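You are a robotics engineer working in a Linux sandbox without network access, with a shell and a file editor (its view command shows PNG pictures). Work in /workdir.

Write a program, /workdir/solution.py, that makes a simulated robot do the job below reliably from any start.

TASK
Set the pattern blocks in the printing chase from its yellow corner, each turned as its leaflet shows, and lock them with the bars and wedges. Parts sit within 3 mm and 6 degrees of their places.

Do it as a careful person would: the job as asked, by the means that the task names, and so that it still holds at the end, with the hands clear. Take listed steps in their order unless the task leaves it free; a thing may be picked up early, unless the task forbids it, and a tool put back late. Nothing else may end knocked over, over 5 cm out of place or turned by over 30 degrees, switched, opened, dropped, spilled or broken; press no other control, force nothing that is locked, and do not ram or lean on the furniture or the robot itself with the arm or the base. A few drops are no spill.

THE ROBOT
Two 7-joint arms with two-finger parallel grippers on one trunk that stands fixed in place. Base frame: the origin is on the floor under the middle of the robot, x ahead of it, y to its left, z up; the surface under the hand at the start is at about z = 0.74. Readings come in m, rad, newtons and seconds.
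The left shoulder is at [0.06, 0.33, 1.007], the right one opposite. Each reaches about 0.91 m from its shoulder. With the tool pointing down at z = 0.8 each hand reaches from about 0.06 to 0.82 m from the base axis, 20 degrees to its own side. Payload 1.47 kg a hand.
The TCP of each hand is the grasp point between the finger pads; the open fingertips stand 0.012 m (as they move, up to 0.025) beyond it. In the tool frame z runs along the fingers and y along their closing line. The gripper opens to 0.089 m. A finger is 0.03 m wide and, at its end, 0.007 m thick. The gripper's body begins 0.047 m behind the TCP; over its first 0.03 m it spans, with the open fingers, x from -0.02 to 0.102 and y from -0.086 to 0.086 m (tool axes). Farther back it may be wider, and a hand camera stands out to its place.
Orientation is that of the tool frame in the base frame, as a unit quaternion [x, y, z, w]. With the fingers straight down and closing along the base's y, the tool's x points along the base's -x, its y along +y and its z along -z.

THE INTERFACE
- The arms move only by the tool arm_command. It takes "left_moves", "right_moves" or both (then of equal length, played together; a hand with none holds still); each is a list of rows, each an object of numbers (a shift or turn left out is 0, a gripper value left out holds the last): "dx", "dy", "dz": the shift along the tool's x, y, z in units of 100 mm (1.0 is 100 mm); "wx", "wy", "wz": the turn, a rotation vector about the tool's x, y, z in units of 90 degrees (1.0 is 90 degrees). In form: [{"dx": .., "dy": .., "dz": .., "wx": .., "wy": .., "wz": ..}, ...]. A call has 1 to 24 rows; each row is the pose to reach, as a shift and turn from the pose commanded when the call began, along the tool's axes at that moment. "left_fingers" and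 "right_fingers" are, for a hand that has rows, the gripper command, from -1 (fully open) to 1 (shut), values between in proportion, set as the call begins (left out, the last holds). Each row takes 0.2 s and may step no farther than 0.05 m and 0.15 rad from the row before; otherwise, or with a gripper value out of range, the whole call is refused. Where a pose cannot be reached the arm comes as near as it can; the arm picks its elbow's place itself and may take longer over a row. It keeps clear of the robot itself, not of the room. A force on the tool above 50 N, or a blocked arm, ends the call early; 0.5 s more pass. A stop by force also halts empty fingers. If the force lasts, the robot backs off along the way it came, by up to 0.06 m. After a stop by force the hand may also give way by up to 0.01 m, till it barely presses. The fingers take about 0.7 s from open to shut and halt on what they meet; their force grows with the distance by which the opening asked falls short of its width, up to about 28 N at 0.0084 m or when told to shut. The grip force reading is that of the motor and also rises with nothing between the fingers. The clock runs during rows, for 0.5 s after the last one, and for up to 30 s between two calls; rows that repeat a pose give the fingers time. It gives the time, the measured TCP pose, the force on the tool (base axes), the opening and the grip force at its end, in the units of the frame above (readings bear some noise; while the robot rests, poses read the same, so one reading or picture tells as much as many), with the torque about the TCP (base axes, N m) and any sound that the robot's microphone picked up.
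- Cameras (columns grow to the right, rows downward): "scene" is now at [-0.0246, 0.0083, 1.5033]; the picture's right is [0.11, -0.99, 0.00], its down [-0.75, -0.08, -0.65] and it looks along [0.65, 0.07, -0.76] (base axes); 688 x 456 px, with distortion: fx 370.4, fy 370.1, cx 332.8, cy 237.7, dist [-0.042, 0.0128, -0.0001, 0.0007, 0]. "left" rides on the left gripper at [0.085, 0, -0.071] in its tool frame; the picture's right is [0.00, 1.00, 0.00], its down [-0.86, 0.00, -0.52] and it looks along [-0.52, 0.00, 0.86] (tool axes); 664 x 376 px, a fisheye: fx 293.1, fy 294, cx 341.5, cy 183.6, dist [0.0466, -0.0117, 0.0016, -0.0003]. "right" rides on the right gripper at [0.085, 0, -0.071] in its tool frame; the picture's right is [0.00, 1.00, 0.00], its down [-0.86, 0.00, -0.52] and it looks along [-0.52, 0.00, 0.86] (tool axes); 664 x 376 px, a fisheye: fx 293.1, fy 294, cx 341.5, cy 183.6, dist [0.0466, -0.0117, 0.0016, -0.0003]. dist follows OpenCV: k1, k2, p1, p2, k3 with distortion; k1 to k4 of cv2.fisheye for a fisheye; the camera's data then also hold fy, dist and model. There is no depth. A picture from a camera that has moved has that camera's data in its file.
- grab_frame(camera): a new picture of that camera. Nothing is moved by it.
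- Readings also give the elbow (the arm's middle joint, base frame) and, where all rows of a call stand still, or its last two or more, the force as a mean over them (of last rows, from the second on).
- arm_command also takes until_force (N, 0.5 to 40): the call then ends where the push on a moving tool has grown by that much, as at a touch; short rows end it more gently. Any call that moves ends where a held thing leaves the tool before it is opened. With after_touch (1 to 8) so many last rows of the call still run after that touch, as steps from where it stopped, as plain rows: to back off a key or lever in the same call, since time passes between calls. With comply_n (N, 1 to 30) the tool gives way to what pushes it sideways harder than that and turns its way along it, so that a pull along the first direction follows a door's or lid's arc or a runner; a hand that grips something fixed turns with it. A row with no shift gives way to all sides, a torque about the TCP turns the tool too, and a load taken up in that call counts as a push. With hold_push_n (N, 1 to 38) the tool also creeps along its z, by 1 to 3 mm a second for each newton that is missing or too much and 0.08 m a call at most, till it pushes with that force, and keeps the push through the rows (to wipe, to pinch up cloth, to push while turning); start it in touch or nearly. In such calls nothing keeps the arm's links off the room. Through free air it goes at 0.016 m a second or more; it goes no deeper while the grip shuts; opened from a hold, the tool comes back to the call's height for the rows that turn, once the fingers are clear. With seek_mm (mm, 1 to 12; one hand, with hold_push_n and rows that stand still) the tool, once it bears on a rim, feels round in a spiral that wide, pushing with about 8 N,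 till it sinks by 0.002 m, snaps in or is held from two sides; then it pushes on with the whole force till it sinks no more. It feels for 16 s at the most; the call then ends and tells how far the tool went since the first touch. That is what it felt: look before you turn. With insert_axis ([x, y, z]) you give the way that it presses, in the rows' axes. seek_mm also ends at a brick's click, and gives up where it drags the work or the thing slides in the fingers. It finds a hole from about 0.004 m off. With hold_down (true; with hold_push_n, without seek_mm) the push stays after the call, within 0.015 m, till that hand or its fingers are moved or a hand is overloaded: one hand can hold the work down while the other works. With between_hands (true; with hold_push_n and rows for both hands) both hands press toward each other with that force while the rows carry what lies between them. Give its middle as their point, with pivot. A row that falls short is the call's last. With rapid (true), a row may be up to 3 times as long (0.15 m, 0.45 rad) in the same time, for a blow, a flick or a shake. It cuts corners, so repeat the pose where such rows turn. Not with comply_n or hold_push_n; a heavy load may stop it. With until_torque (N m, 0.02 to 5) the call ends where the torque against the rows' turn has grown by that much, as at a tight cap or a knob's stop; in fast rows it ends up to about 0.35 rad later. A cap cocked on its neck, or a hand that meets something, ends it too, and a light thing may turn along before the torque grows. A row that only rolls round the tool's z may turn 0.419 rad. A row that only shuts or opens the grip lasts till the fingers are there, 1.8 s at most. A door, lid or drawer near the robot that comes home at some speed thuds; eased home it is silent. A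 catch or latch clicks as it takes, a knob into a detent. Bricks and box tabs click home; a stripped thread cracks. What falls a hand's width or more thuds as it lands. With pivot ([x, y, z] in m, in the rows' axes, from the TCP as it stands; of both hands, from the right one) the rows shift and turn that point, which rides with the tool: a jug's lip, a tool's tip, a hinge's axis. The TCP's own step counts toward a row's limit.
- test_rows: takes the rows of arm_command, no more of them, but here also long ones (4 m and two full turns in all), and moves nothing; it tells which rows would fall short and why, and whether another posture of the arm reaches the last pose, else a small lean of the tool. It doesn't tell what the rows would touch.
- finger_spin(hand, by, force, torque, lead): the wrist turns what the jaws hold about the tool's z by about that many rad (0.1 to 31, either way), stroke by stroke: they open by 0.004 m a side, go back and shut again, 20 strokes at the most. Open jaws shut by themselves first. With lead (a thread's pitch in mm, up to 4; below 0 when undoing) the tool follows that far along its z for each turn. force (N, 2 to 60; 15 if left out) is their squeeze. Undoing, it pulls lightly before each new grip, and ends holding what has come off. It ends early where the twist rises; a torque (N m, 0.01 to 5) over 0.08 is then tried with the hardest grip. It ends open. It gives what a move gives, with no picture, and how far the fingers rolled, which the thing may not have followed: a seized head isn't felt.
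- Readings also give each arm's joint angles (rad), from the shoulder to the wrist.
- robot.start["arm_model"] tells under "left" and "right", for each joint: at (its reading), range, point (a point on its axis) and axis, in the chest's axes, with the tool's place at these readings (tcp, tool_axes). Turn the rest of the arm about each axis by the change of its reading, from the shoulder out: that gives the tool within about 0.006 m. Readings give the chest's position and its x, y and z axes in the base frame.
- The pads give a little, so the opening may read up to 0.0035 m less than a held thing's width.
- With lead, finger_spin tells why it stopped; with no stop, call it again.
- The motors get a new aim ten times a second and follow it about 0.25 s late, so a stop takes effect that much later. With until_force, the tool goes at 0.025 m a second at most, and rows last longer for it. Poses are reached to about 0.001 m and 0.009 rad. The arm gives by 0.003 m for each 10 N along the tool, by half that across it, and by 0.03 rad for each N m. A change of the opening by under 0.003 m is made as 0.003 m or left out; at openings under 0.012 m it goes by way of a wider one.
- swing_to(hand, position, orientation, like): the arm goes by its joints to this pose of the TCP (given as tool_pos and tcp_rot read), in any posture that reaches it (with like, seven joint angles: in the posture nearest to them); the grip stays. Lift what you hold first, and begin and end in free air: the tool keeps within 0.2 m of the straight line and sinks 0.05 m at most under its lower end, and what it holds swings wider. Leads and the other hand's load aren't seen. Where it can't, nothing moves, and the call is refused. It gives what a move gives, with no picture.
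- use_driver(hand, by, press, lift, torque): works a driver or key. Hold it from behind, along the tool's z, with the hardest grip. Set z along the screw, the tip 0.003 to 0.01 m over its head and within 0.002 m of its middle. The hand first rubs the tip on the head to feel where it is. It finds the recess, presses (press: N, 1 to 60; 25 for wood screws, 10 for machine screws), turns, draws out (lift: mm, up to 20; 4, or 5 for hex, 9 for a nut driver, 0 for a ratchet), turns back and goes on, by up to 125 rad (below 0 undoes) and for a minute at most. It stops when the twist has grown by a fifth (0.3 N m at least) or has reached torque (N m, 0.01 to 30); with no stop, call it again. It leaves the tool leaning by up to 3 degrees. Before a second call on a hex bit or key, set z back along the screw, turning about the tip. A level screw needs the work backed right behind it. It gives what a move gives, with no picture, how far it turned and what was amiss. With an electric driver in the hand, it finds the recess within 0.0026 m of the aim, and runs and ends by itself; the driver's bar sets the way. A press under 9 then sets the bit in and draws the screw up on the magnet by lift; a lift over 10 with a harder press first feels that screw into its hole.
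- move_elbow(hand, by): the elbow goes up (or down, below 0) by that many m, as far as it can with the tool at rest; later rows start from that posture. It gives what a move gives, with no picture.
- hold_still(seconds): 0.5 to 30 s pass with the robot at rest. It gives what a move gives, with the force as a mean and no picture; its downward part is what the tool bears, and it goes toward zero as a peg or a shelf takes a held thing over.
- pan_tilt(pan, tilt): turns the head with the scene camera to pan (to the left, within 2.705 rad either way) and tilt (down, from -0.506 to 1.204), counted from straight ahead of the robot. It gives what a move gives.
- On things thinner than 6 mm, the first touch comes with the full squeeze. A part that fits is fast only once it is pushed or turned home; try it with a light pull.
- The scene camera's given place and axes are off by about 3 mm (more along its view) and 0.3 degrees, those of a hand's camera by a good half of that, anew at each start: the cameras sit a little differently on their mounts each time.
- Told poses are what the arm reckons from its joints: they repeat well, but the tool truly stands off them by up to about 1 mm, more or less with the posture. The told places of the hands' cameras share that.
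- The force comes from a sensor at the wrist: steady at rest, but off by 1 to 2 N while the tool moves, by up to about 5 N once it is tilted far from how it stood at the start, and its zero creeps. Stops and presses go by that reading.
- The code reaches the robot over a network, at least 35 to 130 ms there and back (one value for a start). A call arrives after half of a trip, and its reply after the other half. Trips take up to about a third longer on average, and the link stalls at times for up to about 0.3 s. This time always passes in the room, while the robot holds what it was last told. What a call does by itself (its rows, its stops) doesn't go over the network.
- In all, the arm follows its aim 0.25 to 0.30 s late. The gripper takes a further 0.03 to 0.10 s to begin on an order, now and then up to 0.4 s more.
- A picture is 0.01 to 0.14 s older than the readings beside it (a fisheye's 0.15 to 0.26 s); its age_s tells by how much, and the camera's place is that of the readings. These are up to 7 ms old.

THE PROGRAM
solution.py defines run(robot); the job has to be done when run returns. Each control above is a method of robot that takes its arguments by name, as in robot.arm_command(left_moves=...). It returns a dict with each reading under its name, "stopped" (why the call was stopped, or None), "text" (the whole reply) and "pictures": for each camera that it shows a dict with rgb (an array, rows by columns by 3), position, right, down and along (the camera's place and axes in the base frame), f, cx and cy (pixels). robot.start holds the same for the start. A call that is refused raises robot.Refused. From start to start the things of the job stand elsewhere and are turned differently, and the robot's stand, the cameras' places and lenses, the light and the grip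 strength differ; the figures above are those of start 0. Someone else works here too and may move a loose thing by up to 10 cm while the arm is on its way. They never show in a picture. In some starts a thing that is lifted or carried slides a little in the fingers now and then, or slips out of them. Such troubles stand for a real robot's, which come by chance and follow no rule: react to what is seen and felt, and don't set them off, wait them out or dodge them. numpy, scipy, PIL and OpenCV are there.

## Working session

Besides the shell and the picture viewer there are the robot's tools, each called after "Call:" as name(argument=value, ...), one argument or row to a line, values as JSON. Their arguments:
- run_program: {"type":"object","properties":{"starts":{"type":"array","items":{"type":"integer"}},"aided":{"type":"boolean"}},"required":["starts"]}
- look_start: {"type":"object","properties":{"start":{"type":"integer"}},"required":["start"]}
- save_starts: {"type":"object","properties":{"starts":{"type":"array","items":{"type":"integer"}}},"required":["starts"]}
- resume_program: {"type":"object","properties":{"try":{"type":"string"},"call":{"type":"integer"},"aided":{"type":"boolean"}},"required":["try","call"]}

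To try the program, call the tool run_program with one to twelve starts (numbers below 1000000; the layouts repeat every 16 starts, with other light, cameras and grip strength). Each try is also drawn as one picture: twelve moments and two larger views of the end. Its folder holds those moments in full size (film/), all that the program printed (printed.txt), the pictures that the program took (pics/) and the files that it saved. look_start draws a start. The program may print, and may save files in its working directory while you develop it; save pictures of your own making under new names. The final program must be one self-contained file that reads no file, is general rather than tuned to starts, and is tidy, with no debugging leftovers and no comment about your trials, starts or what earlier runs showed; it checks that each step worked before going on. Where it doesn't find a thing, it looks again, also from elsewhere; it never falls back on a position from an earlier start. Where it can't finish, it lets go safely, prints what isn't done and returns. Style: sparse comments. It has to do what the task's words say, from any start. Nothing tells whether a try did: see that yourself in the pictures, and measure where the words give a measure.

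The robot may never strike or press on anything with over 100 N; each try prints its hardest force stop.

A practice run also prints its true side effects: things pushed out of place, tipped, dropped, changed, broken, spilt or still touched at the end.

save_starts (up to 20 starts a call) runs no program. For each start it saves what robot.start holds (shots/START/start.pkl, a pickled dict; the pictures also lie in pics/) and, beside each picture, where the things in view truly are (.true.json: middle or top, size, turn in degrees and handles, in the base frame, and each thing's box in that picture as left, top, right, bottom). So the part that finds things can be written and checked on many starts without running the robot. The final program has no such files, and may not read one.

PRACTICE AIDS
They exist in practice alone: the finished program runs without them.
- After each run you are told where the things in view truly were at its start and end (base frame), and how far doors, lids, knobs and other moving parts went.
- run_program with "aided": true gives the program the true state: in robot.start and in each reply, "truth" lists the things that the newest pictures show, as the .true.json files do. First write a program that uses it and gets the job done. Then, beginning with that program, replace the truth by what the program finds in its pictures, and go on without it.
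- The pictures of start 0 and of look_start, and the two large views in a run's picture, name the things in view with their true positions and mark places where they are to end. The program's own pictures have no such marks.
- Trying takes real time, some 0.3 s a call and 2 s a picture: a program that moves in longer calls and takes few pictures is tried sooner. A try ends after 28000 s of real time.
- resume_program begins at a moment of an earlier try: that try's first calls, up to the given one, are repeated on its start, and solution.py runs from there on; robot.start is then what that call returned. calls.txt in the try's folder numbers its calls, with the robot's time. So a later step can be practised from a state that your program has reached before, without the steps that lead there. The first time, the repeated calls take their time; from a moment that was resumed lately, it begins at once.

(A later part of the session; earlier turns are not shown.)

```bash
cd /workdir && cat src/g_plan* src/f_hand*
```

```text
TOUCH = 3 * MM
TILTS = np.array([20, 30, 10, 0, 38]) * DEG
ALONG_ROW, DOWN_COLUMN = np.array([1.0, 0, 0]), np.array([0, -1.0, 0])

Grip = namedtuple("Grip", "pose width merit")
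Step = namedtuple("Step", "pose guard leeway")
Plan = namedtuple("Plan", "score hand part grip place slot")


@functools.cache
def grips(kind):
    """Ways to hold a part by its top, as poses of the tool in the part's frame."""
    depths = {"bar": (5.5, 4), "wedge": (7.5, 5.5)}.get(kind, (11, 8))
    found, width = [], SIZE[kind][1]
    for yaw, tilt, depth in itertools.product(np.arange(0, 360, 90 if kind in BLOCKS else 180) * DEG, TILTS, depths):
        turn, forward = tool_turn(yaw, tilt), spin(yaw * UP)[:, 0]
        points = finger_points(width) @ turn.T
        rise = body_height(kind) - depth * MM - points[:, 2].min()
        low = points[points[:, 2] + rise < SIZE[kind][2]] @ forward
        for bias in (0, -2.5, 2.5) if kind in BLOCKS else (0,):
            pose = Pose(rise * UP + forward * (bias * MM - (low.min() + low.max()) / 2), turn)
            ideal = 20 * DEG if kind in BLOCKS else 10 * DEG
            found.append(Grip(pose, width, -1.5 * abs(tilt - ideal) - 0.5 * (depth != depths[0]) - 0.02 * abs(bias)))
    return found


def odd_grips(part):
    """Ways to hold a part that lies anyhow: for each turn of the tool, a list of grips."""
    body, solid = np.array([*part.size[:2], body_height(part.kind)]), Solid(part.kind)
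    middle = part.pose * Pose(UP * body[2] / 2)
    pad = np.array([(x, 0, -z) for x in np.arange(-13.5, 14, 3) for z in np.arange(1.5, 20, 3)]) * MM
    for axis, sign, tilt in itertools.product(range(3), (1, -1), np.arange(-30, 61, 15) * DEG):
        closing, width, found = sign * part.pose.R[:, axis], body[axis], []
        if width > 0.05 or abs(closing[2]) > 0.75:
            continue
        frame = np.stack([unit(np.cross(closing, UP)), closing, approach(closing)], 1)
        turn = frame @ tool_turn(0, tilt)
        for ahead, over in itertools.product(np.linspace(-0.22, 0.22, 5) * body[0], np.arange(-3, 14, 4) * MM):
            tip = Pose(middle.p + frame @ [ahead, 0, over], turn)
            touch = middle.inverse()(tip(pad + [0, width / 2 - MM, 0]))
            bite = (touch @ solid.normals.T < solid.depths).all(1).sum()
            if bite >= 8:
                tool = tip * Pose(-UP * fingertip(width))
                merit = min(bite, 28) / 14 - abs(ahead) / body[0] - 2 * abs(closing[2]) - 0.5 * abs(tilt - 15 * DEG)
                found.append(Grip(part.pose.inverse() * tool, width, merit))
        yield found


def approach(closing):
    """The most nearly upright way along which fingers that close this way can come and go."""
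    return unit(UP - closing * closing[2])


def resting_turns(kind):
    """How a part may be laid on the table. A bar let go near its balance tips onto its foot."""
    return FACES_UP[:3] + [spin([side * 40 * DEG, 0, 0]) for side in (1, -1)] if kind == "bar" else FACES_UP


def closing_axis(place, grip):
    """The chase's axis along which the fingers close, and the other one; both lead away from the yellow corner."""
    return (ALONG_ROW, DOWN_COLUMN) if abs((place * grip).R[0, 1]) > 0.7 else (DOWN_COLUMN, ALONG_ROW)


def block_route(slot, grip):
    """Down a finger's room away from the next block, then sideways up to the other neighbour."""
    side, edge = closing_axis(slot.pose, grip)
    beside_block = slot.across if side is ALONG_ROW else slot.down
    start = slot.pose.shifted(side * (17 * MM if beside_block else 3 * MM) + edge * 3 * MM + 0.7 * MM * UP)
    if slot.across == slot.down == 3:
        over = (CHASE_TOP - CHASE_FLOOR + MM) * UP
        touch = start.shifted(over - 4.2 * MM * edge)
        return [Step(start.shifted(over), 4, 2 * MM), Step(touch, 2.5, 4 * MM), Step(touch.shifted(-over), 5, 6 * MM)]
    touch = start.shifted(-4.2 * MM * edge)
    steps = [Step(start, 4, 6 * MM), Step(touch, 2.5, 5 * MM)]
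    return steps + [Step(touch.shifted(-4.2 * MM * side), 2.5, 5 * MM)] * (not beside_block)


def outward(slot):
    """The way from the blocks to a bar's or wedge's place."""
    return ALONG_ROW if slot.pose.p[0] > 0 else DOWN_COLUMN


def dip_route(slot, place, grip):
    """Sideways up to the neighbour, one end down into the recess, along to its end; a wedge then goes down level."""
    length, width, _ = SIZE[slot.kind]
    sink, gap, floor, ease = np.array((6, 3.5, 27.5, 1.2) if slot.kind == "bar" else (3.5, 2.5, 23.5, 0.3)) * MM
    ahead, out, wall = place.R[:, 0] * np.sign(grip.R[0, 0]), outward(slot), CHASE_TOP - CHASE_FLOOR

    def lowest(pose, least):
        """The pose raised by at least so much, and so that the fingers stay over the neighbour."""
        return pose.shifted(UP * max(least, place.p[2] + floor - (pose * grip)(finger_points(width))[:, 2].min()))

    tipped = place.turned(np.cross(UP, ahead) * np.arcsin((sink + 3 * MM) / length), place.p + ahead * length / 2)
    high, dipped = (lowest(tipped, z) for z in (wall + 2 * MM, wall - sink))
    side, last = (ease - TOUCH) * out, dipped if slot.kind == "bar" else lowest(place, MM)
    return [Step(high.shifted(3.5 * MM * out - gap * ahead), 4, 1.5 * MM),
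            Step(high.shifted(-TOUCH * out - gap * ahead), 2.5, TOUCH + 3 * MM),
            Step(dipped.shifted(side - gap * ahead), 5, 1.5 * MM),
            Step(dipped.shifted(side + TOUCH * ahead), 2.5, gap + TOUCH),
            Step(last.shifted(side + (TOUCH + 1.2 * MM) * ahead), 7, 3 * MM)]


class Planner:
    """Chooses hands, grips and paths. `snags` are tool poses at which something has gone wrong."""

    def __init__(self, bench, hands):
        self.bench, self.hands, self.snags = bench, hands, []

    def route(self, kind, place, slot, grip):
        """The steps that bring a part to a place: a slot's, in the chase's frame, or a free one on the table."""
        if slot is None:
            return [Step(place.shifted(-MM * UP), 3, 5 * MM)]
        steps = block_route(slot, grip) if kind in BLOCKS else dip_route(slot, place, grip)
        return [step._replace(pose=self.bench.chase * step.pose) for step in steps]

    def leaflet_room(self, tool, opening, held=None):
        points = [hand_points(opening), finger_points(opening)[::7]] + [held] * (held is not None)
        return clearance(tool(np.vstack(points)), [self.bench.leaflet])

    def body_room(self, tool, opening, boxes):
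        """The room round the gripper's body where it leans far over."""
        points = tool(filled(hand_points(opening)))
        low = points[points[:, 2] < max(0.83, points[:, 2].min() + MM)]
        return min(clearance(low, boxes), low[:, 2].min() - TABLE, self.leaflet_room(tool, opening))

    def ease(self, hand, tools):
        """Merit of a hand for these poses, or None where one is out of its reach."""
        slack = min(hand.slack(tool) for tool in tools)
        if slack < 0:
            return None
        snags = sum(hand is other and distance < 0.04 and angle < 14 * DEG
                    for other, snag in self.snags for distance, angle in [min(apart(snag, tool) for tool in tools)])
        return min(slack, 0.03) / 0.04 - snags

    def effort(self, hand, tool):
        return np.linalg.norm(tool.p - hand.aim.p) + 0.15 * abs(hand.swivel(hand.aim, tool))

    def pick_room(self, part, grip):
        """The best opening for a pick and the room that the fingers then have."""
        tool, boxes = part.pose * grip.pose, self.bench.rims() + self.bench.others(part)
        if self.leaflet_room(tool, OPEN) < 6 * MM:
            return -1.0, 0.0
        shut = clearance(tool(finger_points(grip.width)), boxes)
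        return max((min(spare / 2 - 0.5 * MM, shut, clearance(tool(finger_points(grip.width + spare)), boxes)), grip.width + spare)
                   for spare in (9 * MM, 6.5 * MM, 4.5 * MM))

    def place_room(self, kind, steps, slot, grip):
        """The room that the fingers have along a route, and the tool's poses."""
        width, tools = SIZE[kind][1], [step.pose * grip for step in steps]
        others = self.bench.others()
        if slot is not None and kind not in BLOCKS:
            others = [other for other in others if not self.bench.in_chase(other.pose.p)]
        boxes = others + (self.bench.rims() if kind in BLOCKS else [])
        room = min(clearance(tool(finger_points(opening)), boxes) for tool in tools for opening in (width, width + 5 * MM))
        return min(room, self.leaflet_room(tools[0], width + 5 * MM) - 6 * MM), tools + [self.over(kind, steps[0].pose, grip)]

    def over(self, kind, pose, grip):
        """The tool's pose with a part raised from a pose to carrying height."""
        return (pose * grip).shifted(UP * (self.bench.carry - Box(kind, pose).bottom))

    def stops(self, plan):
        """The poses that the tool passes in a plan."""
        kind, grip = plan.part.kind, plan.grip.pose
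        steps = self.route(kind, plan.place, plan.slot, grip)
        first, last = self.over(kind, plan.part.pose, grip), self.over(kind, steps[0].pose, grip)
        return (self.path(plan.hand, plan.hand.aim, first) + [plan.part.pose * grip, first]
                + self.path(plan.hand, first, last) + [steps[-1].pose * grip])

    def placings(self, kind, places, slot, hands):
        """For each grip and hand the best place, as {(grip's index, hand): (merit, place)}."""
        best = {}
        for (index, grip), place in itertools.product(enumerate(grips(kind)), places):
            steps = self.route(kind, place, slot, grip.pose)
            if max(hand.slack(steps[0].pose * grip.pose) for hand in hands) < 0:
                continue
            room, tools = self.place_room(kind, steps, slot, grip.pose)
            for hand in hands if room > 0.3 * MM else ():
                ease = self.ease(hand, tools)
                if ease is not None:
                    merit = ease + min(room, 2.5 * MM) / (2.5 * MM) + grip.merit
                    best[index, hand] = max(best.get((index, hand), (-np.inf,)), (merit, place), key=lambda pair: pair[0])
        return best

    def transfer(self, parts, placings, slot=None):
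        """The best plan that takes one of the parts to one of the placings, or None."""
        plans = []
        for part in parts:
            rooms = {}
            for (index, hand), (merit, place) in placings.items():
                grip = grips(part.kind)[index]
                tool = part.pose * grip.pose
                above = self.over(part.kind, part.pose, grip.pose)
                ease = self.ease(hand, [tool, above])
                if ease is None:
                    continue
                if index not in rooms:
                    rooms[index] = self.pick_room(part, grip)[0]
                if rooms[index] > 0.5 * MM:
                    end = (place if slot is None else self.bench.chase * place) * grip.pose
                    effort = self.effort(hand, above) + 0.1 * abs(hand.swivel(tool, end))
                    plans.append(Plan(merit + ease + min(rooms[index], 3 * MM) / (2 * MM) - effort, hand, part, grip, place, slot))
        return max(plans, key=lambda plan: plan.score, default=None)

    def free_spot(self, kind, part=None):
        """The free place on the table that lies nearest to both shoulders' middle reach."""
        boxes, radius = self.bench.rims() + self.bench.others(part), SIZE[kind][0] / 2 + 0.012
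        ring = radius * np.array([(np.cos(t), np.sin(t), 0) for t in np.arange(16) * np.pi / 8])
        disc = np.vstack([ring, ring / 2, [(0, 0, 0)]]) + 8 * MM * UP
        spots = [np.array([x, y, TABLE]) for x in np.arange(0.35, 0.56, 0.02) for y in np.arange(-0.3, 0.31, 0.02)]
        for spot in sorted(spots, key=lambda spot: np.hypot(spot[0] - 0.45, 0.6 * spot[1])):
            if self.bench.on_table(spot, radius + 0.02) and clearance(spot + disc, boxes) >= 0.02:
                return spot
        raise Trouble("there is no free place on the table")

    def spots(self, kind, part=None):
        spot = self.free_spot(kind, part)
        return [Pose.flat(*spot, yaw) for yaw in np.arange(0, 360, 45) * DEG]

    def plan(self, slot, parts):
        """A plan to fill a slot with one of the parts, or one that sets it down for a better grip."""
        places = [slot.pose] + [slot.pose.turned(np.pi * UP)] * (slot.kind not in BLOCKS)
        placings = self.placings(slot.kind, places, slot, self.hands)
        if not placings:
            raise Trouble(f"no hand can reach the place of the {slot.name}")
        direct = self.transfer(parts, placings, slot)
        if direct is not None and direct.score > 1.5:
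            return direct
        onward = [(self.transfer([Box(slot.kind, spot)], placings, slot), spot) for spot in self.spots(slot.kind)]
        onward = sorted([(plan.score, spot) for plan, spot in onward if plan], key=lambda pair: -pair[0])
        good = [spot for score, spot in onward if score > onward[0][0] - 0.4]
        detour = self.transfer(parts, self.placings(slot.kind, good, None, self.hands)) if good else None
        if direct is not None and (detour is None or direct.score > min(detour.score, onward[0][0]) - 1.2):
            return direct
        return detour

    def clearing(self, parts):
        """A plan that moves one of these upright parts to a free place, or None."""
        plans = [self.transfer([part], self.placings(part.kind, self.spots(part.kind), None, self.hands)) for part in parts]
        return max(filter(None, plans), key=lambda plan: plan.score, default=None)

    def odd_room(self, part, grip):
        """The best opening for picking a fallen part, and the room that the fingers then have."""
        tool, boxes = part.pose * grip.pose, self.bench.floors() + self.bench.rims() + self.bench.others(part)
        lifts = np.outer([0, 0.012, 0.024], approach(tool.R[:, 1]))[:, None]
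        rooms = []
        for spare in (14 * MM, 9 * MM, 6 * MM):
            points = (tool(finger_points(grip.width + spare)) + lifts).reshape(-1, 3)
            rooms.append((min(spare / 2 - MM, clearance(points, boxes), points[:, 2].min() - part.bottom), grip.width + spare))
            if rooms[-1][0] == spare / 2 - MM:
                break
        return max(rooms)

    def righting(self, part):
        """A plan that lays a fallen part on a free place, turned as far toward upright as the wrist allows."""
        kind, boxes, spot, plans = part.kind, self.bench.rims() + self.bench.others(part), self.free_spot(part.kind, part), []
        for family in odd_grips(part):
            picks = []
            for grip in family:
                tool = part.pose * grip.pose
                if max(hand.slack(tool) for hand in self.hands) > 0:
                    room, opening = self.odd_room(part, grip)
                    if room > 0.5 * MM and self.body_room(tool, opening, boxes) > 6 * MM:
                        picks.append((grip.merit + min(room, 5 * MM) / (2 * MM), grip))
            for turn in resting_turns(kind):
                rest = resting(kind, turn)
                fit = [(merit, grip) for merit, grip in picks if (rest * grip.pose)(finger_points(grip.width + 8 * MM))[:, 2].min() > 1.5 * MM]
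                if fit:
                    merit, grip = max(fit, key=lambda pick: pick[0])
                    tool = rest * grip.pose
                    if tool.lean > 112 * DEG and tool.R[2, 0] > -0.6:
                        plans += self.layings(part, grip, rest, spot, merit + 6 * turn[2, 2] - 20 * Box(kind, rest).centre[2], boxes)
        return max(plans, key=lambda plan: plan.score, default=None)

    def layings(self, part, grip, rest, spot, merit, boxes):
        """Plans for laying a part on a spot, each with another turn about the upright."""
        start = part.pose * grip.pose
        for yaw in np.arange(0, 360, 45) * DEG:
            place = Pose.flat(*spot, yaw) * rest
            end = place * grip.pose
            tools = [start, end] + [self.over(part.kind, pose, grip.pose) for pose in (part.pose, place)]
            for hand in self.hands:
                ease = self.ease(hand, tools)
                if ease is None or hand.may_flip(start) or hand.may_flip(end):
                    continue
                if self.body_room(end, grip.width + 8 * MM, boxes) > 10 * MM:
                    facing = abs(place.R[:, 2] @ spin(hand.bearing(end) * UP)[:, 0])
                    strain = 0.3 * (abs(hand.twist(start)) + abs(hand.twist(end))) + self.effort(hand, start)
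                    yield Plan(merit + ease + 0.7 * facing - strain, hand, part, grip, place, None)

    def stance(self, place_tool, ideal_tilt, yaws):
        """The best hand and pose for work with shut fingers; `place_tool` gives poses and merits for a turn of the tool."""
        options = []
        for yaw, tilt in itertools.product(yaws, TILTS):
            for tools, merit in place_tool(tool_turn(yaw, tilt)):
                if self.leaflet_room(tools[0], 0) > 6 * MM:
                    for hand in self.hands:
                        ease = self.ease(hand, tools + [tools[0].shifted(0.04 * UP)])
                        if ease is not None:
                            options.append((merit + ease - abs(tilt - ideal_tilt) - 3 * self.effort(hand, tools[0]), hand, tools))
        if not options:
            raise Trouble("no hand can get at the part")
        return max(options, key=lambda option: option[0])[1:]

    def push(self, part, way, distance):
        """A hand with the first and last poses of its tool for pushing a part with the back of its shut fingers."""
        boxes, sideways = self.bench.rims() + self.bench.others(part), np.cross(UP, way)
        back = part.pose.p + way * (((part.points(2) - part.pose.p) @ way).min())

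        def place_tool(turn):
            points = finger_points(0) @ turn.T
            boss = np.abs(points @ way) > 8 * MM
            rise = part.size[2] + 1.5 * MM - points[boss, 2].min()
            low = points[points[:, 2] + rise < part.size[2]] @ sideways
            for bias in np.array([0, -3, 3, -8, 8]) * MM:
                start = Pose(back + rise * UP - 10 * MM * way + sideways * (bias - (low.min() + low.max()) / 2), turn)
                end = start.shifted(way * (distance + 5 * MM))
                room = min(clearance(tool(finger_points(0)), boxes) for tool in (start, end))
                if room > 0.3 * MM:
                    yield [start, end], min(room, 3 * MM) / (3 * MM) - 30 * abs(bias)

        return self.stance(place_tool, 20 * DEG, np.arctan2(way[1], way[0]) + np.array([90, -90]) * DEG)

    def press(self, top, yaw):
        """A hand and the pose in which its shut fingers touch a point from above."""
        def place_tool(turn):
            points = finger_points(0) @ turn.T
            yield [Pose(top - points[points[:, 2] < points[:, 2].min() + 0.2 * MM].mean(0), turn)], 0.0

        hand, (tool,) = self.stance(place_tool, 0.0, yaw + np.array([0, np.pi]))
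        return hand, tool

    def vantage(self, hand, point, height):
        """A pose from which a hand's camera looks down on a point, or as near to it as the hand can get."""
        tool = Pose((point[0] - 0.04, point[1], height), tool_turn(0, 0.5))
        inward = unit(([0.35, 0.2 * hand.sign, height] - tool.p) + 1e-6)
        for _ in range(60):
            if hand.slack(tool) > 0.015 and self.leaflet_room(tool, OPEN) > 0.019:
                break
            tool = tool.shifted(0.01 * inward)
        return tool

    def path(self, hand, start, goal):
        """Waypoints to a goal that keep within reach and away from the leaflet."""
        def worst(tools):
            return min(min(self.leaflet_room(tool, OPEN, hand.extent()) - 6 * MM, hand.slack(tool)) for tool in tools)

        options, bound = [], min(0, worst([start, goal])) - MM
        for pull in (0, 0.03, 0.07, 0.12, 0.2):
            vias = [tool.shifted(pull * unit((hand.shoulder - tool.p) * [1, 0.5, 0])) for tool in (start, goal)] * (pull > 0)
            stops = [start] + vias + [goal]
            room = worst([tool for a, b in zip(stops, stops[1:]) for tool in hand.between(a, b, np.linspace(0, 1, 9))])
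            if room >= bound:
                return stops[1:]
            options.append((room, stops[1:]))
        return max(options, key=lambda option: option[0])[1]


OPEN = 0.0888


def heading(tool):
    return np.arctan2(tool.R[0, 1], -tool.R[1, 1])


def apart(a, b):
    """Distance and angle between two poses."""
    return np.linalg.norm(a.p - b.p), Rotation.from_matrix(a.R.T @ b.R).magnitude()


class Hand:
    """One arm with its gripper and camera. `aim` is the pose last commanded, `pose` the one read."""

    def __init__(self, robot, side):
        self.robot, self.side = robot, side
        self.sign = 1 if side == "left" else -1
        self.shoulder = np.array([0.06, 0.33 * self.sign, 1.007])
        self.home = Pose((0.45, 0.42 * self.sign, 0.98), tool_turn(0, 0.35))
        self.cast, self.mounts, self.camera = None, [], []
        self.held = self.grip = self.width = None
        self.read(robot.start)
        self.aim, self.posture = self.pose, self.joints

    def call(self, control, **arguments):
        try:
            return getattr(self.robot, control)(**arguments)
        except self.robot.Refused as refusal:
            raise Trouble(f"the {self.side} arm refused: {refusal}")

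    def read(self, reply):
        self.pose = Pose(reply[f"{self.side}_tool_pos"], Rotation.from_quat(reply[f"{self.side}_tcp_rot"]).as_matrix())
        self.opening = reply[f"{self.side}_opening"]
        self.force = np.array(reply[f"{self.side}_ft_force"])
        self.joints = np.array(reply[f"{self.side}_joint angles"])

    def holds(self):
        """Whether the part that was picked up is still between the fingers."""
        if self.held and self.opening < self.width - 5 * MM:
            self.held = None
        return self.held is not None

    def extent(self):
        """Points on the fingers and on what they hold, in the tool frame."""
        fingers = np.vstack([finger_points(0), finger_points(self.opening)])
        return Box(self.held, self.grip.inverse()).points(2) if self.held else fingers

    def bearing(self, tool):
        return np.arctan2(*(tool.p - self.shoulder)[1::-1])

    def twist(self, tool):
        return wrap(heading(tool) - self.bearing(tool))

    def slack(self, tool):
        """How far within the arm's reach a pose lies."""
        if abs(self.twist(tool)) > 2.7 or self.sign * tool.p[1] < -0.27:
            return -1.0
        way = self.shoulder - tool([0, 0, -0.247])
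        along = way @ tool.R[:, 2]
        return 0.640 - np.hypot(np.sqrt(way @ way - along ** 2) - 0.076, along)

    def may_flip(self, tool):
        """Whether the tool points so far outward that the wrist would have to pass its straight position."""
        return tool.R[:, 2] @ spin(self.bearing(tool) * UP)[:, 0] > 0.72

    def swivel(self, a, b):
        """The turn from one pose to another by the way that the wrist can take."""
        return self.bearing(b) + self.twist(b) - self.bearing(a) - self.twist(a)

    def between(self, a, b, shares):
        first, last = (spin(-heading(tool) * UP) @ tool.R for tool in (a, b))
        lean, turn = Rotation.from_matrix(first.T @ last).as_rotvec(), self.swivel(a, b)
        return [Pose(a.p + t * (b.p - a.p), spin((heading(a) + t * turn) * UP) @ first @ spin(t * lean)) for t in shares]

    def unfold(self):
        """Swing to the waiting place, if possible in the posture that reaches the whole table."""
        swing = functools.partial(self.call, "swing_to", hand=self.side, position=self.home.p.tolist(),
                                  orientation=Rotation.from_matrix(self.home.R).as_quat().tolist())
        try:
            self.read(swing(like=[0, 0.1, 0, 1.8, 0, 1.0, 0]))
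            self.posture = self.joints
        except Trouble:
            self.read(swing())
        self.aim = self.home

    def rows(self, poses):
        steps = [self.aim.inverse() * pose for pose in poses]
        values = [np.r_[step.p / 0.1, Rotation.from_matrix(step.R).as_rotvec() / (90 * DEG)].tolist() for step in steps]
        return {f"{self.side}_moves": [dict(zip(("dx", "dy", "dz", "wx", "wy", "wz"), row)) for row in values]}

    def falls_short(self, stops):
        """The first of a series of poses that the arm would not get to, or None."""
        legs = [(pose, b) for a, b in zip([self.aim] + stops, stops)
                for pose in self.between(a, b, np.linspace(0, 1, int(abs(self.swivel(a, b))) + 2)[1:])][:24]
        row = re.search(r"fall short: rows? (\d+)", self.call("test_rows", **self.rows([pose for pose, _ in legs]))["text"])
        return legs[int(row[1]) - 1][1] if row else None

    def play(self, poses, opening=None, **options):
        """Go through poses, one each row; False where the arm was stopped."""
        for first in range(0, len(poses), 20):
            call, goal = self.rows(poses[first:first + 20]), poses[:first + 20][-1]
            if opening is not None and first == 0:
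                call[f"{self.side}_fingers"] = float(np.clip(1 - 2 * opening / OPEN, -1, 1))
            reply = self.call("arm_command", **call, **options)
            self.read(reply)
            self.aim = goal
            if reply["stopped"] or "out of reach" in reply["text"]:
                self.aim = self.pose
                if reply["stopped"]:
                    return False
                distance, angle = apart(self.pose, goal)
                if distance > 4 * MM or angle > 3 * DEG:
                    raise OutOfReach(f"the {self.side} hand could not reach")
        return True

    def move(self, *goals, opening=None, rest=0):
        """Move briskly through free air."""
        poses, last = [], self.aim
        for goal in goals:
            distance, angle = apart(last, goal)
            turn = abs(self.swivel(last, goal))
            size = max(distance / 0.04, np.hypot(turn, apart(last.turned(self.swivel(last, goal) * UP), goal)[1]) / 0.135)
            t = np.linspace(0, 1, int(1.25 * size + np.sqrt(distance / 0.03)) + 2)[1:]
            poses += self.between(last, goal, t * (0.5 + 1.5 * t - t * t))
            last = goal
        if not self.play(poses + [last] * rest, opening):
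            raise Trouble(f"the {self.side} hand was stopped on its way")
        self.aim = self.pose

    def feel(self, goal, guard, fine=4 * MM):
        """Move gently, the last stretch slowest, till the goal or a touch. Gives the distance left."""
        distance, angle = apart(self.aim, goal)
        marks = np.r_[np.arange(0, min(fine, distance), 1.3 * MM), np.arange(fine, distance, 4.5 * MM)]
        shares = np.union1d(1 - marks / max(distance, 1e-9), np.linspace(1, 0, int(angle / (2 * DEG)) + 1, endpoint=False))
        if self.play(self.between(self.aim, goal, shares), until_force=guard):
            return 0.0
        return np.linalg.norm(goal.p - self.pose.p)

    def bear_down(self, force):
        """Press straight down with a force, then ease off till the fingers barely touch."""
        self.feel(self.aim.shifted(-0.025 * UP), force, fine=0.025)
        self.play([self.aim] * 2)

    def set_fingers(self, opening):
        self.play([self.aim] * 2, opening)

    def look(self):
        """A picture with the fingers masked; `view.tool` is the tool's pose in it."""
        picture = self.call("grab_frame", camera=self.side)["pictures"][self.side]
        if self.cast is None:
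            self.cast = colour_cast(picture)
        view = View(picture, self.cast)
        self.camera.append(self.pose.inverse() * view.pose)
        camera = Pose(np.median([c.p for c in self.camera], 0), Rotation.from_matrix([c.R for c in self.camera]).mean().as_matrix())
        view.tool = view.pose * camera.inverse()
        if self.opening > OPEN - MM and len(self.mounts) < 7:
            mount = mounting(view, view.tool, OPEN)
            self.mounts += [mount.p] if mount else []
        view.pose = view.pose * Pose(np.median(self.mounts, 0) if self.mounts else (0, 0, 0))
        for body in finger_bodies(self.opening):
            view.seen[view.outline(view.tool(body), 1)] = 0
        return view
```

```bash
cd /workdir && cat src/a_model* src/b_view* src/c_fit*
```

```text
"""Set the star forme: 16 pattern blocks, two bars and two wedges in the printing chase."""
import contextlib
import copy
import functools
import itertools
import re
from collections import namedtuple

import cv2
import numpy as np
from scipy.spatial.transform import Rotation

MM = 0.001
DEG = np.pi / 180
UP = np.array([0.0, 0.0, 1.0])

TABLE, TRAY_FLOOR, TRAY_RIM, CHASE_FLOOR, CHASE_TOP = 0.740, 0.746, 0.756, 0.748, 0.760
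CARRY, SKIM = 0.798, 0.784
TRAY_HALF, RIM_WIDTH = np.array([0.130, 0.125]), 0.005
LEAFLET_WIDTH, LEAFLET_HEIGHT, LEAFLET_LEAN = 0.43, 0.31, 0.58

# The chase's frame is that of the leaflet's view from above: yellow corner at -x, +y.
OUTER, INNER, SLOT, POCKET, STEP = 104 * MM, 92 * MM, 80 * MM, 94.5 * MM, 53 * MM
POCKET_MID, POCKET_HALF = 19.6 * MM, 20.35 * MM
PITCH = 36.1 * MM

BLOCKS = ("leaf", "point", "ring")
RELIEF, WEDGE_TAPER, WEDGE_FOOT, BEVEL = 2 * MM, 8.5 * MM, 11 * MM, 0.3 * MM
SIZE = {"bar": np.array([143.2, 24, 22]) * MM, "wedge": np.array([40, 17, 24]) * MM,
        **{kind: np.array([36, 36, 28]) * MM for kind in BLOCKS}}
COUNT = {"leaf": 4, "point": 8, "ring": 4, "bar": 2, "wedge": 2}

# The leaflet's pattern, with the corner that holds the stem, the red right angle or the ring's centre.
PATTERN = [
    ["leaf SE", "point SW", "point SE", "leaf SW"],
    ["point NE", "ring SE", "ring SW", "point NW"],
    ["point SE", "ring NE", "ring NW", "point SW"],
    ["leaf NE", "point NW", "point NE", "leaf NW"],
]
CORNER_TURN = {"SW": 0.0, "SE": 90 * DEG, "NE": 180 * DEG, "NW": -90 * DEG}


def wrap(angle, period=2 * np.pi):
    return (angle + period / 2) % period - period / 2


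def unit(v):
    return v / np.linalg.norm(v, axis=-1, keepdims=True)


def ramp(x, zero, one):
    return np.clip((x - zero) / (one - zero), 0, 1)


def level_distance(a, b):
    return np.linalg.norm((a - b)[:2])


def spin(vector):
    return Rotation.from_rotvec(vector).as_matrix()


def tool_turn(yaw, tilt):
    """Fingers down, with the camera toward `yaw` and the fingertips leaning that way by `tilt`."""
    return spin(yaw * UP) @ spin([0, -tilt, 0]) @ np.diag([1.0, -1, -1])


class Trouble(Exception):
    """A step did not go as planned. `place` is where to look into it, if not under the hand."""

    def __init__(self, text, place=None):
        super().__init__(text)
        self.place = place


class OutOfReach(Trouble):
    """An arm fell short of a pose."""


class Pose:
    def __init__(self, p=(0, 0, 0), R=None):
        self.p = np.array(p, float)
        self.R = np.eye(3) if R is None else R

    @staticmethod
    def flat(x, y, z, yaw=0.0):
        return Pose((x, y, z), spin(yaw * UP))

    @property
    def yaw(self):
        return np.arctan2(self.R[1, 0], self.R[0, 0])

    @property
    def lean(self):
        return np.arccos(np.clip(self.R[2, 2], -1, 1))

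    def __call__(self, points):
        return np.asarray(points) @ self.R.T + self.p

    def __mul__(self, other):
        return Pose(self(other.p), self.R @ other.R)

    def inverse(self):
        return Pose(-self.R.T @ self.p, self.R.T)

    def shifted(self, shift):
        return Pose(self.p + shift, self.R)

    def turned(self, vector, about=None):
        about, R = self.p if about is None else about, spin(vector)
        return Pose(about + R @ (self.p - about), R @ self.R)


class Box:
    """A part or an obstacle; its pose is that of the middle of its underside."""

    def __init__(self, kind, pose, size=None):
        self.kind, self.pose = kind, pose
        self.size = SIZE[kind] if size is None else np.array(size)

    @property
    def centre(self):
        return self.pose([0, 0, self.size[2] / 2])

    @property
    def top(self):
        return self.pose([0, 0, self.size[2]])

    @property
    def bottom(self):
        return self.points(2)[:, 2].min()

    def points(self, n=5):
        t = np.linspace(-0.5, 0.5, n)
        grid = np.stack(np.meshgrid(t, [-0.5, 0.5], [0, 1]), -1).reshape(-1, 3)
        return self.pose(grid * self.size)

    def distance(self, points):
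        """Distance of points from the box, negative inside."""
        q = np.abs(self.pose.inverse()(points) - [0, 0, self.size[2] / 2]) - self.size / 2
        return np.linalg.norm(np.maximum(q, 0), axis=-1) + np.minimum(q.max(-1), 0)


def body_height(kind):
    return SIZE[kind][2] - RELIEF * (kind in BLOCKS)


FACES_UP = [spin(turn) for turn in np.array([(0, 0, 0), (90, 0, 0), (-90, 0, 0), (180, 0, 0), (0, 90, 0), (0, -90, 0)]) * DEG]


def resting(kind, turn):
    """The pose of a turned part that lies on the plane z = 0, over the origin."""
    pose = Pose(-turn @ UP * SIZE[kind][2] / 2, turn)
    return pose.shifted(-UP * Box(kind, pose).bottom)


def nearest_face(pose):
    return max(FACES_UP, key=lambda turn: turn[2] @ pose.R[2])


def clearance(points, boxes):
    """The least distance of the points from any of the boxes, up to 20 mm."""
    middle = points.mean(0)
    span = np.linalg.norm(points - middle, axis=1).max() + 0.02
    near = [box for box in boxes if np.linalg.norm(box.pose.p - middle) < span + np.linalg.norm(box.size)]
    return min([0.02] + [box.distance(points).min() for box in near])


def patch(x0, x1, y0, y1):
    return np.array([(x0, y0), (x1, y0), (x1, y1), (x0, y1)])


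def rectangle(a, b):
    return patch(-a, a, -b, b)


def motif_outlines(kind):
    """Counter-clockwise outlines of a block's relief, with its marked corner at -x, -y."""
    if kind == "point":
        return [np.array([(-16.8, -16.8), (16.8, -16.8), (-16.8, 16.8)]) * MM]
    if kind == "ring":
        t = np.linspace(0, np.pi / 2, 13)
        arc = np.stack([np.cos(t), np.sin(t)], 1)
        return [(np.vstack([[0, 0], 10.8 * arc]) - 16.75) * MM, (np.vstack([31 * arc, 19.7 * arc[::-1]]) - 16.75) * MM]
    along = [-22.3, -12.9, -7.9, -4, 0, 4, 7.9, 12.9, 21.1]
    across = [1.6, 1.6, 6.8, 9.5, 10.5, 10.1, 8.6, 5.75, 0.1]
    half = np.stack([along, across], 1)
    return [np.vstack([half * [1, -1], half[::-1]]) @ spin(45 * DEG * UP)[:2, :2].T * MM]


def chase_outlines():
    near, far = POCKET_MID + POCKET_HALF, POCKET_MID - POCKET_HALF
    side = [(SLOT, INNER), (SLOT, near), (POCKET, near), (POCKET, far), (SLOT, far), (SLOT, -STEP)]
    inner = [(-INNER, INNER)] + side + [(STEP, -STEP)] + [(-y, -x) for x, y in side[::-1]]
    return [rectangle(OUTER, OUTER), np.array(inner)]


def yellow_mark():
    return [patch(-OUTER, -INNER, OUTER - 0.05, INNER), patch(-OUTER, 0.05 - OUTER, INNER, OUTER)]


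def walls(kind, pose):
    """The raised rim of a tray or the chase, as boxes."""
    if kind == "tray":
        (a, b), height = TRAY_HALF, TRAY_RIM - TABLE
        spans = [(-a, a, -b, RIM_WIDTH - b), (-a, a, b - RIM_WIDTH, b),
                 (-a, RIM_WIDTH - a, -b, b), (a - RIM_WIDTH, a, -b, b)]
    else:
        height = CHASE_TOP - TABLE
        spans = [(-OUTER, -INNER, -OUTER, OUTER), (-OUTER, OUTER, INNER, OUTER), (SLOT, OUTER, -OUTER, OUTER),
                 (-OUTER, OUTER, -OUTER, -SLOT), (STEP, OUTER, -OUTER, -STEP)]
    return [Box("wall", pose * Pose(((x0 + x1) / 2, (y0 + y1) / 2, 0)), (x1 - x0, y1 - y0, height))
            for x0, x1, y0, y1 in spans]


def fingertip(opening):
    """How far the fingertips stand beyond the TCP."""
    return np.interp(opening / MM, [0, 13, 22, 36, 45, 53, 67, 89], [25.1, 25.4, 25.3, 24.6, 23.6, 22.4, 19.4, 12.3]) * MM


def finger_points(opening):
    """Points on the lower ends of both fingers (pad and boss), in the tool frame."""
    pad = [(x, z) for x in (-15, 15) for z in (3, 6, 9, 12, 15, 18, 22)] + [(x, 0) for x in range(-12, 13, 4)]
    pad += [(-14.1, 0.9), (14.1, 0.9)]
    boss = [(8 * np.sin(t), 15.5 - 8 * np.cos(t)) for t in np.linspace(-np.pi / 2, np.pi / 2, 7)] + [(-8, 22), (8, 22)]
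    half = [(x, y, -z) for x, z in pad for y in (0, 3.5, 7)] + [(x, 12.5, -z) for x, z in boss]
    half = np.array(half) * MM + [0, opening / 2, fingertip(opening)]
    return np.vstack([half, half * [1, -1, 1]])


def hand_points(opening):
    """Extreme points of the gripper's links, body, camera and wrist, in the tool frame."""
    knuckle = max(0.055, opening / 2 + 0.042)
    half = [(0, knuckle, -0.045), (0, knuckle, -0.075), (0.025, 0.05, -0.047), (-0.025, 0.05, -0.047),
            (0.102, 0.02, -0.055), (0.11, 0.02, -0.085), (-0.06, 0.03, -0.10), (0.05, 0.06, -0.17), (-0.05, 0.06, -0.17)]
    return np.vstack([half, np.array(half) * [1, -1, 1]])


def filled(points):
    """Points that fill the convex body which the given ones span."""
    a, b = np.triu_indices(len(points), 1)
    t = np.linspace(0, 1, 7)[:, None, None]
    return (points[a] * t + points[b] * (1 - t)).reshape(-1, 3)


def finger_bodies(opening):
    """Corner points of the convex pieces that hide things from a hand's camera, in the tool frame."""
    half, tip = opening / 2 / MM, fingertip(opening) / MM
    pad = [(x, half + y, tip - z) for x in (-15, 15) for y, z in ((0, 0), (7.5, 0), (0, 42), (12, 42))]
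    link = [(x, y, z) for x in (-13, 13) for y, z in ((half, tip - 42), (half + 17, tip - 37), (max(half + 40, 58), -50), (half, -50))]
    return [np.array(points) * MM * [1, side, 1] for points in (pad, link) for side in (1, -1)]


class Slot:
    """A place in the chase. `across` and `down` count the blocks between it and the yellow corner."""

    def __init__(self, name, kind, x, y, yaw, across=0, down=0):
        self.name, self.kind, self.across, self.down = name, kind, across, down
        self.pose = Pose.flat(x, y, CHASE_FLOOR - TABLE, yaw)


def forme():
    """All places, in the leaflet's order."""
    slots = []
    for row, line in enumerate(PATTERN):
        for column, entry in enumerate(line):
            kind, corner = entry.split()
            x, y = (column + 0.5) * PITCH - INNER, INNER - (row + 0.5) * PITCH
            slots.append(Slot(f"{kind} block {row + 1},{column + 1}", kind, x, y, CORNER_TURN[corner], column, row))
    for kind, out in (("bar", 4 * PITCH - INNER + 12 * MM), ("wedge", POCKET - 9 * MM)):
        slots.append(Slot(f"first {kind}", kind, out, POCKET_MID, 90 * DEG))
        slots.append(Slot(f"second {kind}", kind, -POCKET_MID, -out, 180 * DEG))
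    return slots


TABLE_CHROMA = np.array([-0.16, 0.13])
# Mixes of red, green and blue in which a thing stands out from what lies round it.
MIXES = {"leaf": (-1, 1, 0), "ring": (-0.7, 0, 0.7), "point": (0.6, -1, 0), "wood": (0.8, 0, -0.8),
         "iron": (0.4, -0.4, -1), "dark": (-0.5, -0.5, -0.5), "light": (0.5, 0.5, 0.5)}


class View:
    """One picture with its camera. `cast` is the camera's colour cast, `mount` the error of its mounting."""

    def __init__(self, picture, cast=(0, 0), mount=Pose()):
        self.picture = picture
        axes = np.stack([picture["right"], picture["down"], picture["along"]], 1)
        self.pose = Pose(picture["position"], axes) * mount
        self.raw = np.asarray(picture["rgb"], np.float32)
        self.rgb = self.raw * np.exp([-cast[0], 0, -cast[1]]).astype(np.float32)
        r, g, b = np.log(cv2.GaussianBlur(self.rgb, (0, 0), 0.7) + 3).transpose(2, 0, 1)
        self.red, self.blue, self.light = r - g, b - g, g
        self.colours = {}
        self.level = np.median(self.rgb[::8, ::8]) + 15
        self.frame = np.zeros(g.shape, np.float32)
        self.frame[3:-3, 3:-3] = 1
        if picture["model"] == "fisheye":
            rows, columns = np.indices(g.shape)
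            self.frame[(np.hypot(columns - picture["cx"], rows - picture["cy"]) > 305) | (rows > 354)] = 0
        self.seen = self.frame.copy()

    def project(self, points):
        p, k = self.picture, self.picture["dist"]
        x, y, z = np.moveaxis((np.asarray(points) - self.pose.p) @ self.pose.R, -1, 0)
        if p["model"] == "fisheye":
            radius = np.maximum(np.hypot(x, y), 1e-9)
            angle = np.minimum(np.arctan2(radius, z), 1.5)
            scale = angle * np.polyval([k[3], k[2], k[1], k[0], 1], angle ** 2) / radius
            u, v = x * scale, y * scale
        else:
            x, y = x / np.maximum(z, 1e-3), y / np.maximum(z, 1e-3)
            r2 = np.minimum(x * x + y * y, 2)
            scale = np.polyval([k[4], k[1], k[0], 1], r2)
            u = x * scale + 2 * k[2] * x * y + k[3] * (r2 + 2 * x * x)
            v = y * scale + 2 * k[3] * x * y + k[2] * (r2 + 2 * y * y)
        return np.stack([p["cx"] + p["f"] * u, p["cy"] + p.get("fy", p["f"]) * v], -1)

    def at(self, image, pixels):
        pixels = np.asarray(pixels, np.float32)
        flat = pixels.reshape(-1, 1, 2) if pixels.ndim != 3 else pixels
        values = cv2.remap(image, flat, None, cv2.INTER_LINEAR)
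        return values.reshape(pixels.shape[:-1] + image.shape[2:])

    def read(self, image, points):
        return self.at(image, self.project(points))

    def outline(self, points, grow=0):
        """Mask of the convex body that the points span."""
        pixels = self.project(filled(points))
        hull = cv2.convexHull(np.round(np.clip(pixels, -2000, 2000)).astype(np.int32))
        mask = cv2.fillConvexPoly(np.zeros(self.seen.shape, np.uint8), hull, 1)
        return cv2.dilate(mask, np.ones((2 * grow + 1,) * 2, np.uint8)) > 0

    def colour(self, kind):
        """How well each pixel's colour suits a kind of thing, from 0 to 1."""
        if kind not in self.colours:
            self.colours[kind] = self.match(kind).astype(np.float32)
        return self.colours[kind]

    def match(self, kind):
        a, b = self.red, self.blue
        if kind == "leaf":
            return ramp(a, 0.0, -0.15) * ramp(b, -0.1, -0.25)
        if kind == "ring":
            return ramp(b, 0.2, 0.33) * ramp(b + a, 0.03, 0.15)
        if kind == "point":
            return ramp(a + 0.8 * b, 0.3, 0.55) * ramp(a, 0.45, 0.65)
        if kind == "bar":
            return ramp(a, 0.02, 0.1) * ramp(a, 0.8, 0.6) * ramp(b + 0.9 * a, -0.06, 0.04)
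        if kind == "wedge":
            return np.maximum(ramp(-b - 1.5 * a, 0.28, 0.45) * ramp(a, -0.15, -0.05), ramp(self.raw[..., 1], 224, 238))
        if kind == "wood":
            return ramp(a - b, 0.1, 0.4)
        if kind == "any":
            return np.ones_like(a)
        if kind == "yellow":
            return ramp(-b - 1.5 * a, 0.3, 0.55) * ramp(a, -0.15, -0.05)
        return ramp(b - a, 0.1, 0.2) * ramp(b - a, 0.55, 0.42)


FLAT = (4 * MM, 4 * MM, 0, 0, 0, 6 * DEG)


def shape_of(kind):
    """A thing as prisms: outline, bottom, top and the contrast of its edges."""
    if kind == "chase":
        outer, inner = chase_outlines()
        return [(outer, 0, CHASE_TOP - TABLE, "iron"), (inner, CHASE_FLOOR - TABLE, CHASE_TOP - TABLE, "any")]
    if kind == "tray":
        return [(rectangle(*TRAY_HALF), 0, TRAY_RIM - TABLE, "wood")]
    length, width, height = SIZE[kind]
    if kind in BLOCKS:
        return [(outline, height - 0.75 * RELIEF, height, kind) for outline in motif_outlines(kind)]
    top = rectangle(length / 2 - BEVEL, width / 2 - BEVEL)
    return [(top, height, height, kind)] + [(top, 0, height, kind)] * (kind == "bar")


def shape_with(slots):
    """The chase with the reliefs of the blocks that sit in it."""
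    return shape_of("chase") + [
        (outline @ slot.pose.R[:2, :2].T + slot.pose.p[:2], slot.pose.p[2] + bottom, slot.pose.p[2] + top, contrast)
        for slot in slots if slot.kind in BLOCKS for outline, bottom, top, contrast in shape_of(slot.kind)]


def silhouette(shape, eye, spacing):
    """Points on the edges that bound the prisms as seen from `eye`, with outward directions and contrasts."""
    points, outward, contrasts = [], [], []
    for outline, bottom, top, contrast in shape:
        ends = np.roll(outline, -1, 0) if len(outline) > 2 else outline[1:]
        for a, b in zip(outline, ends):
            length = np.linalg.norm(b - a)
            normal = np.array([b[1] - a[1], a[0] - b[0], 0]) / length
            z = bottom if normal[:2] @ (eye[:2] - a) > 0 else top
            n = int(length / spacing + 0.6)
            for t in 0.05 + 0.9 * (np.arange(n) + 0.5) / max(n, 1):
                points.append([*(a + t * (b - a)), z])
                outward.append(normal)
                contrasts.append(contrast)
    return np.array(points), np.array(outward), np.array(contrasts)


def hidden(eye, points, boxes):
    """Which points lie behind one of the boxes."""
    behind = np.zeros(len(points), bool)
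    for box in boxes:
        back = box.pose.inverse()
        half = box.size / 2 + [MM, MM, -RELIEF / 2]
        start = back(eye) - [0, 0, half[2]]
        way = back(points) - back(eye) + 1e-12
        a, b = (-half - start) / way, (half - start) / way
        enter, leave = np.minimum(a, b).max(1), np.maximum(a, b).min(1)
        behind |= (enter < leave) & (enter < 1) & (leave > 0)
    return behind


def nearest_edges(view, pixels, normals, contrasts, reach):
    """Offset along each normal to the clearest edge within reach (pixels), and its steepness."""
    steps = np.arange(-reach - 1, reach + 1.01, 0.5)
    line = pixels[:, None] + steps[:, None] * normals[:, None]
    along = (normals[:, ::-1] * [1, -1])[:, None]
    profile = np.mean([view.at(view.rgb, line + k * along) for k in (-1.5, -0.5, 0.5, 1.5)], 0) / view.level
    change, slope = profile[:, :-2] - profile[:, 2:], np.zeros((len(line), len(steps) - 2))
    for name in set(contrasts):
        these = contrasts == name
        if name in MIXES:
            slope[these] = change[these] @ MIXES[name]
        else:
            within = view.at(view.colour(name), (line[:, 1:-1] - 3 * normals[:, None])[these])
            slope[these] = np.linalg.norm(change[these], axis=2) * within
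    steps, rows = steps[1:-1], np.arange(len(pixels))
    k = (slope * (1 - 0.3 * (steps / reach) ** 2))[:, 1:-1].argmax(1) + 1
    before, peak, after = slope[rows, k - 1], slope[rows, k], slope[rows, k + 1]
    between = np.clip(0.5 * (after - before) / np.maximum(2 * peak - before - after, 1e-6), -1, 1)
    return steps[k] + 0.5 * between, peak


def fit_edges(view, shape, guess, doubt, reaches=(4, 3, 2, 2), boxes=(), axes=np.eye(3), spacing=2.5 * MM):
    """Move a shape till its edges lie on those of the picture.

    `doubt` tells how far it may shift along and turn about `axes`. Gives the pose, the share of
    the visible edge that the picture bears out, and the share of the edge that is visible."""
    basis = np.diag(doubt)[np.array(doubt) > 0]
    change = np.zeros(len(basis))

    def moved(amounts):
        step = amounts @ basis
        return guess.turned(axes @ step[3:]).shifted(axes @ step[:3])

    for reach in reaches:
        pose = moved(change)
        points, outward, contrasts = silhouette(shape, pose.inverse()(view.pose.p), spacing)
        visible = (view.read(view.seen, pose(points)) > 0.99) & ~hidden(view.pose.p, pose(points), boxes)
        if visible.sum() < 8:
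            return guess, 0.0, 0.0
        points, outward, contrasts = points[visible], outward[visible], contrasts[visible]
        pixels = view.project(pose(points))
        tangents = unit(view.project(pose(points + 1e-4 * np.cross(UP, outward))) - pixels)
        normals = tangents[:, ::-1] * [1, -1]
        normals *= np.sign((normals * (view.project(pose(points + 1e-4 * outward)) - pixels)).sum(1))[:, None]
        offsets, steepness = nearest_edges(view, pixels, normals, contrasts, reach)
        slopes = np.stack([((view.project(moved(change + 1e-3 * e)(points)) - pixels) * normals).sum(1) / 1e-3
                           for e in np.eye(len(change))], 1)
        step = np.zeros(len(change))
        for scale in np.geomspace(reach, 0.4, 6):
            weights = ramp(steepness, 0.02, 0.12) / (1 + ((offsets - slopes @ step) / scale) ** 2) ** 2
            weighted = slopes.T * weights
            step = np.linalg.solve(weighted @ slopes + np.eye(len(step)), weighted @ offsets - change)
        change += step
    agree = (np.abs(offsets - slopes @ step) < 1) & (steepness > 0.04)
    return moved(change), agree.mean(), visible.mean()


def fit_best(view, shape, guesses, doubt, **options):
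    """The best of the fits that begin at several guesses."""
    if len(guesses) == 1:
        return fit_edges(view, shape, guesses[0], doubt, **options)
    rough = {**options, "reaches": (5, 3, 2), "spacing": 2 * options.get("spacing", 2.5 * MM)}
    fits = [fit_edges(view, shape, guess, doubt, **rough) for guess in guesses]
    return fit_edges(view, shape, max(fits, key=lambda fit: fit[1] * fit[2])[0], doubt, **options)


def round_about(pose, spread):
    shifts = np.arange(-spread, spread + MM, 5 * MM)
    return [pose.shifted([x, y, 0]) for x in shifts for y in shifts]


class Sheet:
    """A map of a patch of the table, seen from straight above."""

    def __init__(self, low, high, step):
        self.step = step
        self.xy = np.stack(np.meshgrid(np.arange(low[0], high[0], step), np.arange(low[1], high[1], step)), -1)

    def read(self, view, image, z):
        return view.read(image * view.seen, np.dstack([self.xy, np.full(self.xy.shape[:2], z)]))

    def stamp(self, outlines, yaw, radius):
        image = np.zeros(((2 * radius + 1) * 4,) * 2, np.uint8)
        turned = [(o @ spin(yaw * UP)[:2, :2].T / self.step + radius + 0.5) * 4 - 0.5 for o in outlines]
        cv2.fillPoly(image, [np.round(o * 16).astype(np.int32) for o in turned], 1, shift=4)
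        image = cv2.resize(image.astype(np.float32), (2 * radius + 1,) * 2, interpolation=cv2.INTER_AREA)
        return image / image.sum()

    def search(self, terms, yaws, least, apart, most):
        """Best places for a pattern, as (score, pose), no two closer than `apart` along and across it.

        A term is a map, the outlines within which it is averaged, and a weight."""
        radius = int(max(np.linalg.norm(o, axis=1).max() for _, outlines, _ in terms for o in outlines) / self.step) + 2
        scores = np.array([sum(cv2.filter2D(layer, -1, weight * self.stamp(outlines, yaw, radius), borderType=cv2.BORDER_CONSTANT)
                               for layer, outlines, weight in terms) for yaw in yaws])
        best, found = scores.max(0), []
        while len(found) < most and best.max() > least:
            at = np.unravel_index(best.argmax(), best.shape)
            pose = Pose.flat(*self.xy[at], TABLE, yaws[scores[:, at[0], at[1]].argmax()])
            found.append((best[at], pose))
            best[(np.abs((self.xy - self.xy[at]) @ pose.R[:2, :2]) < apart).all(2)] = -1
        return found
```

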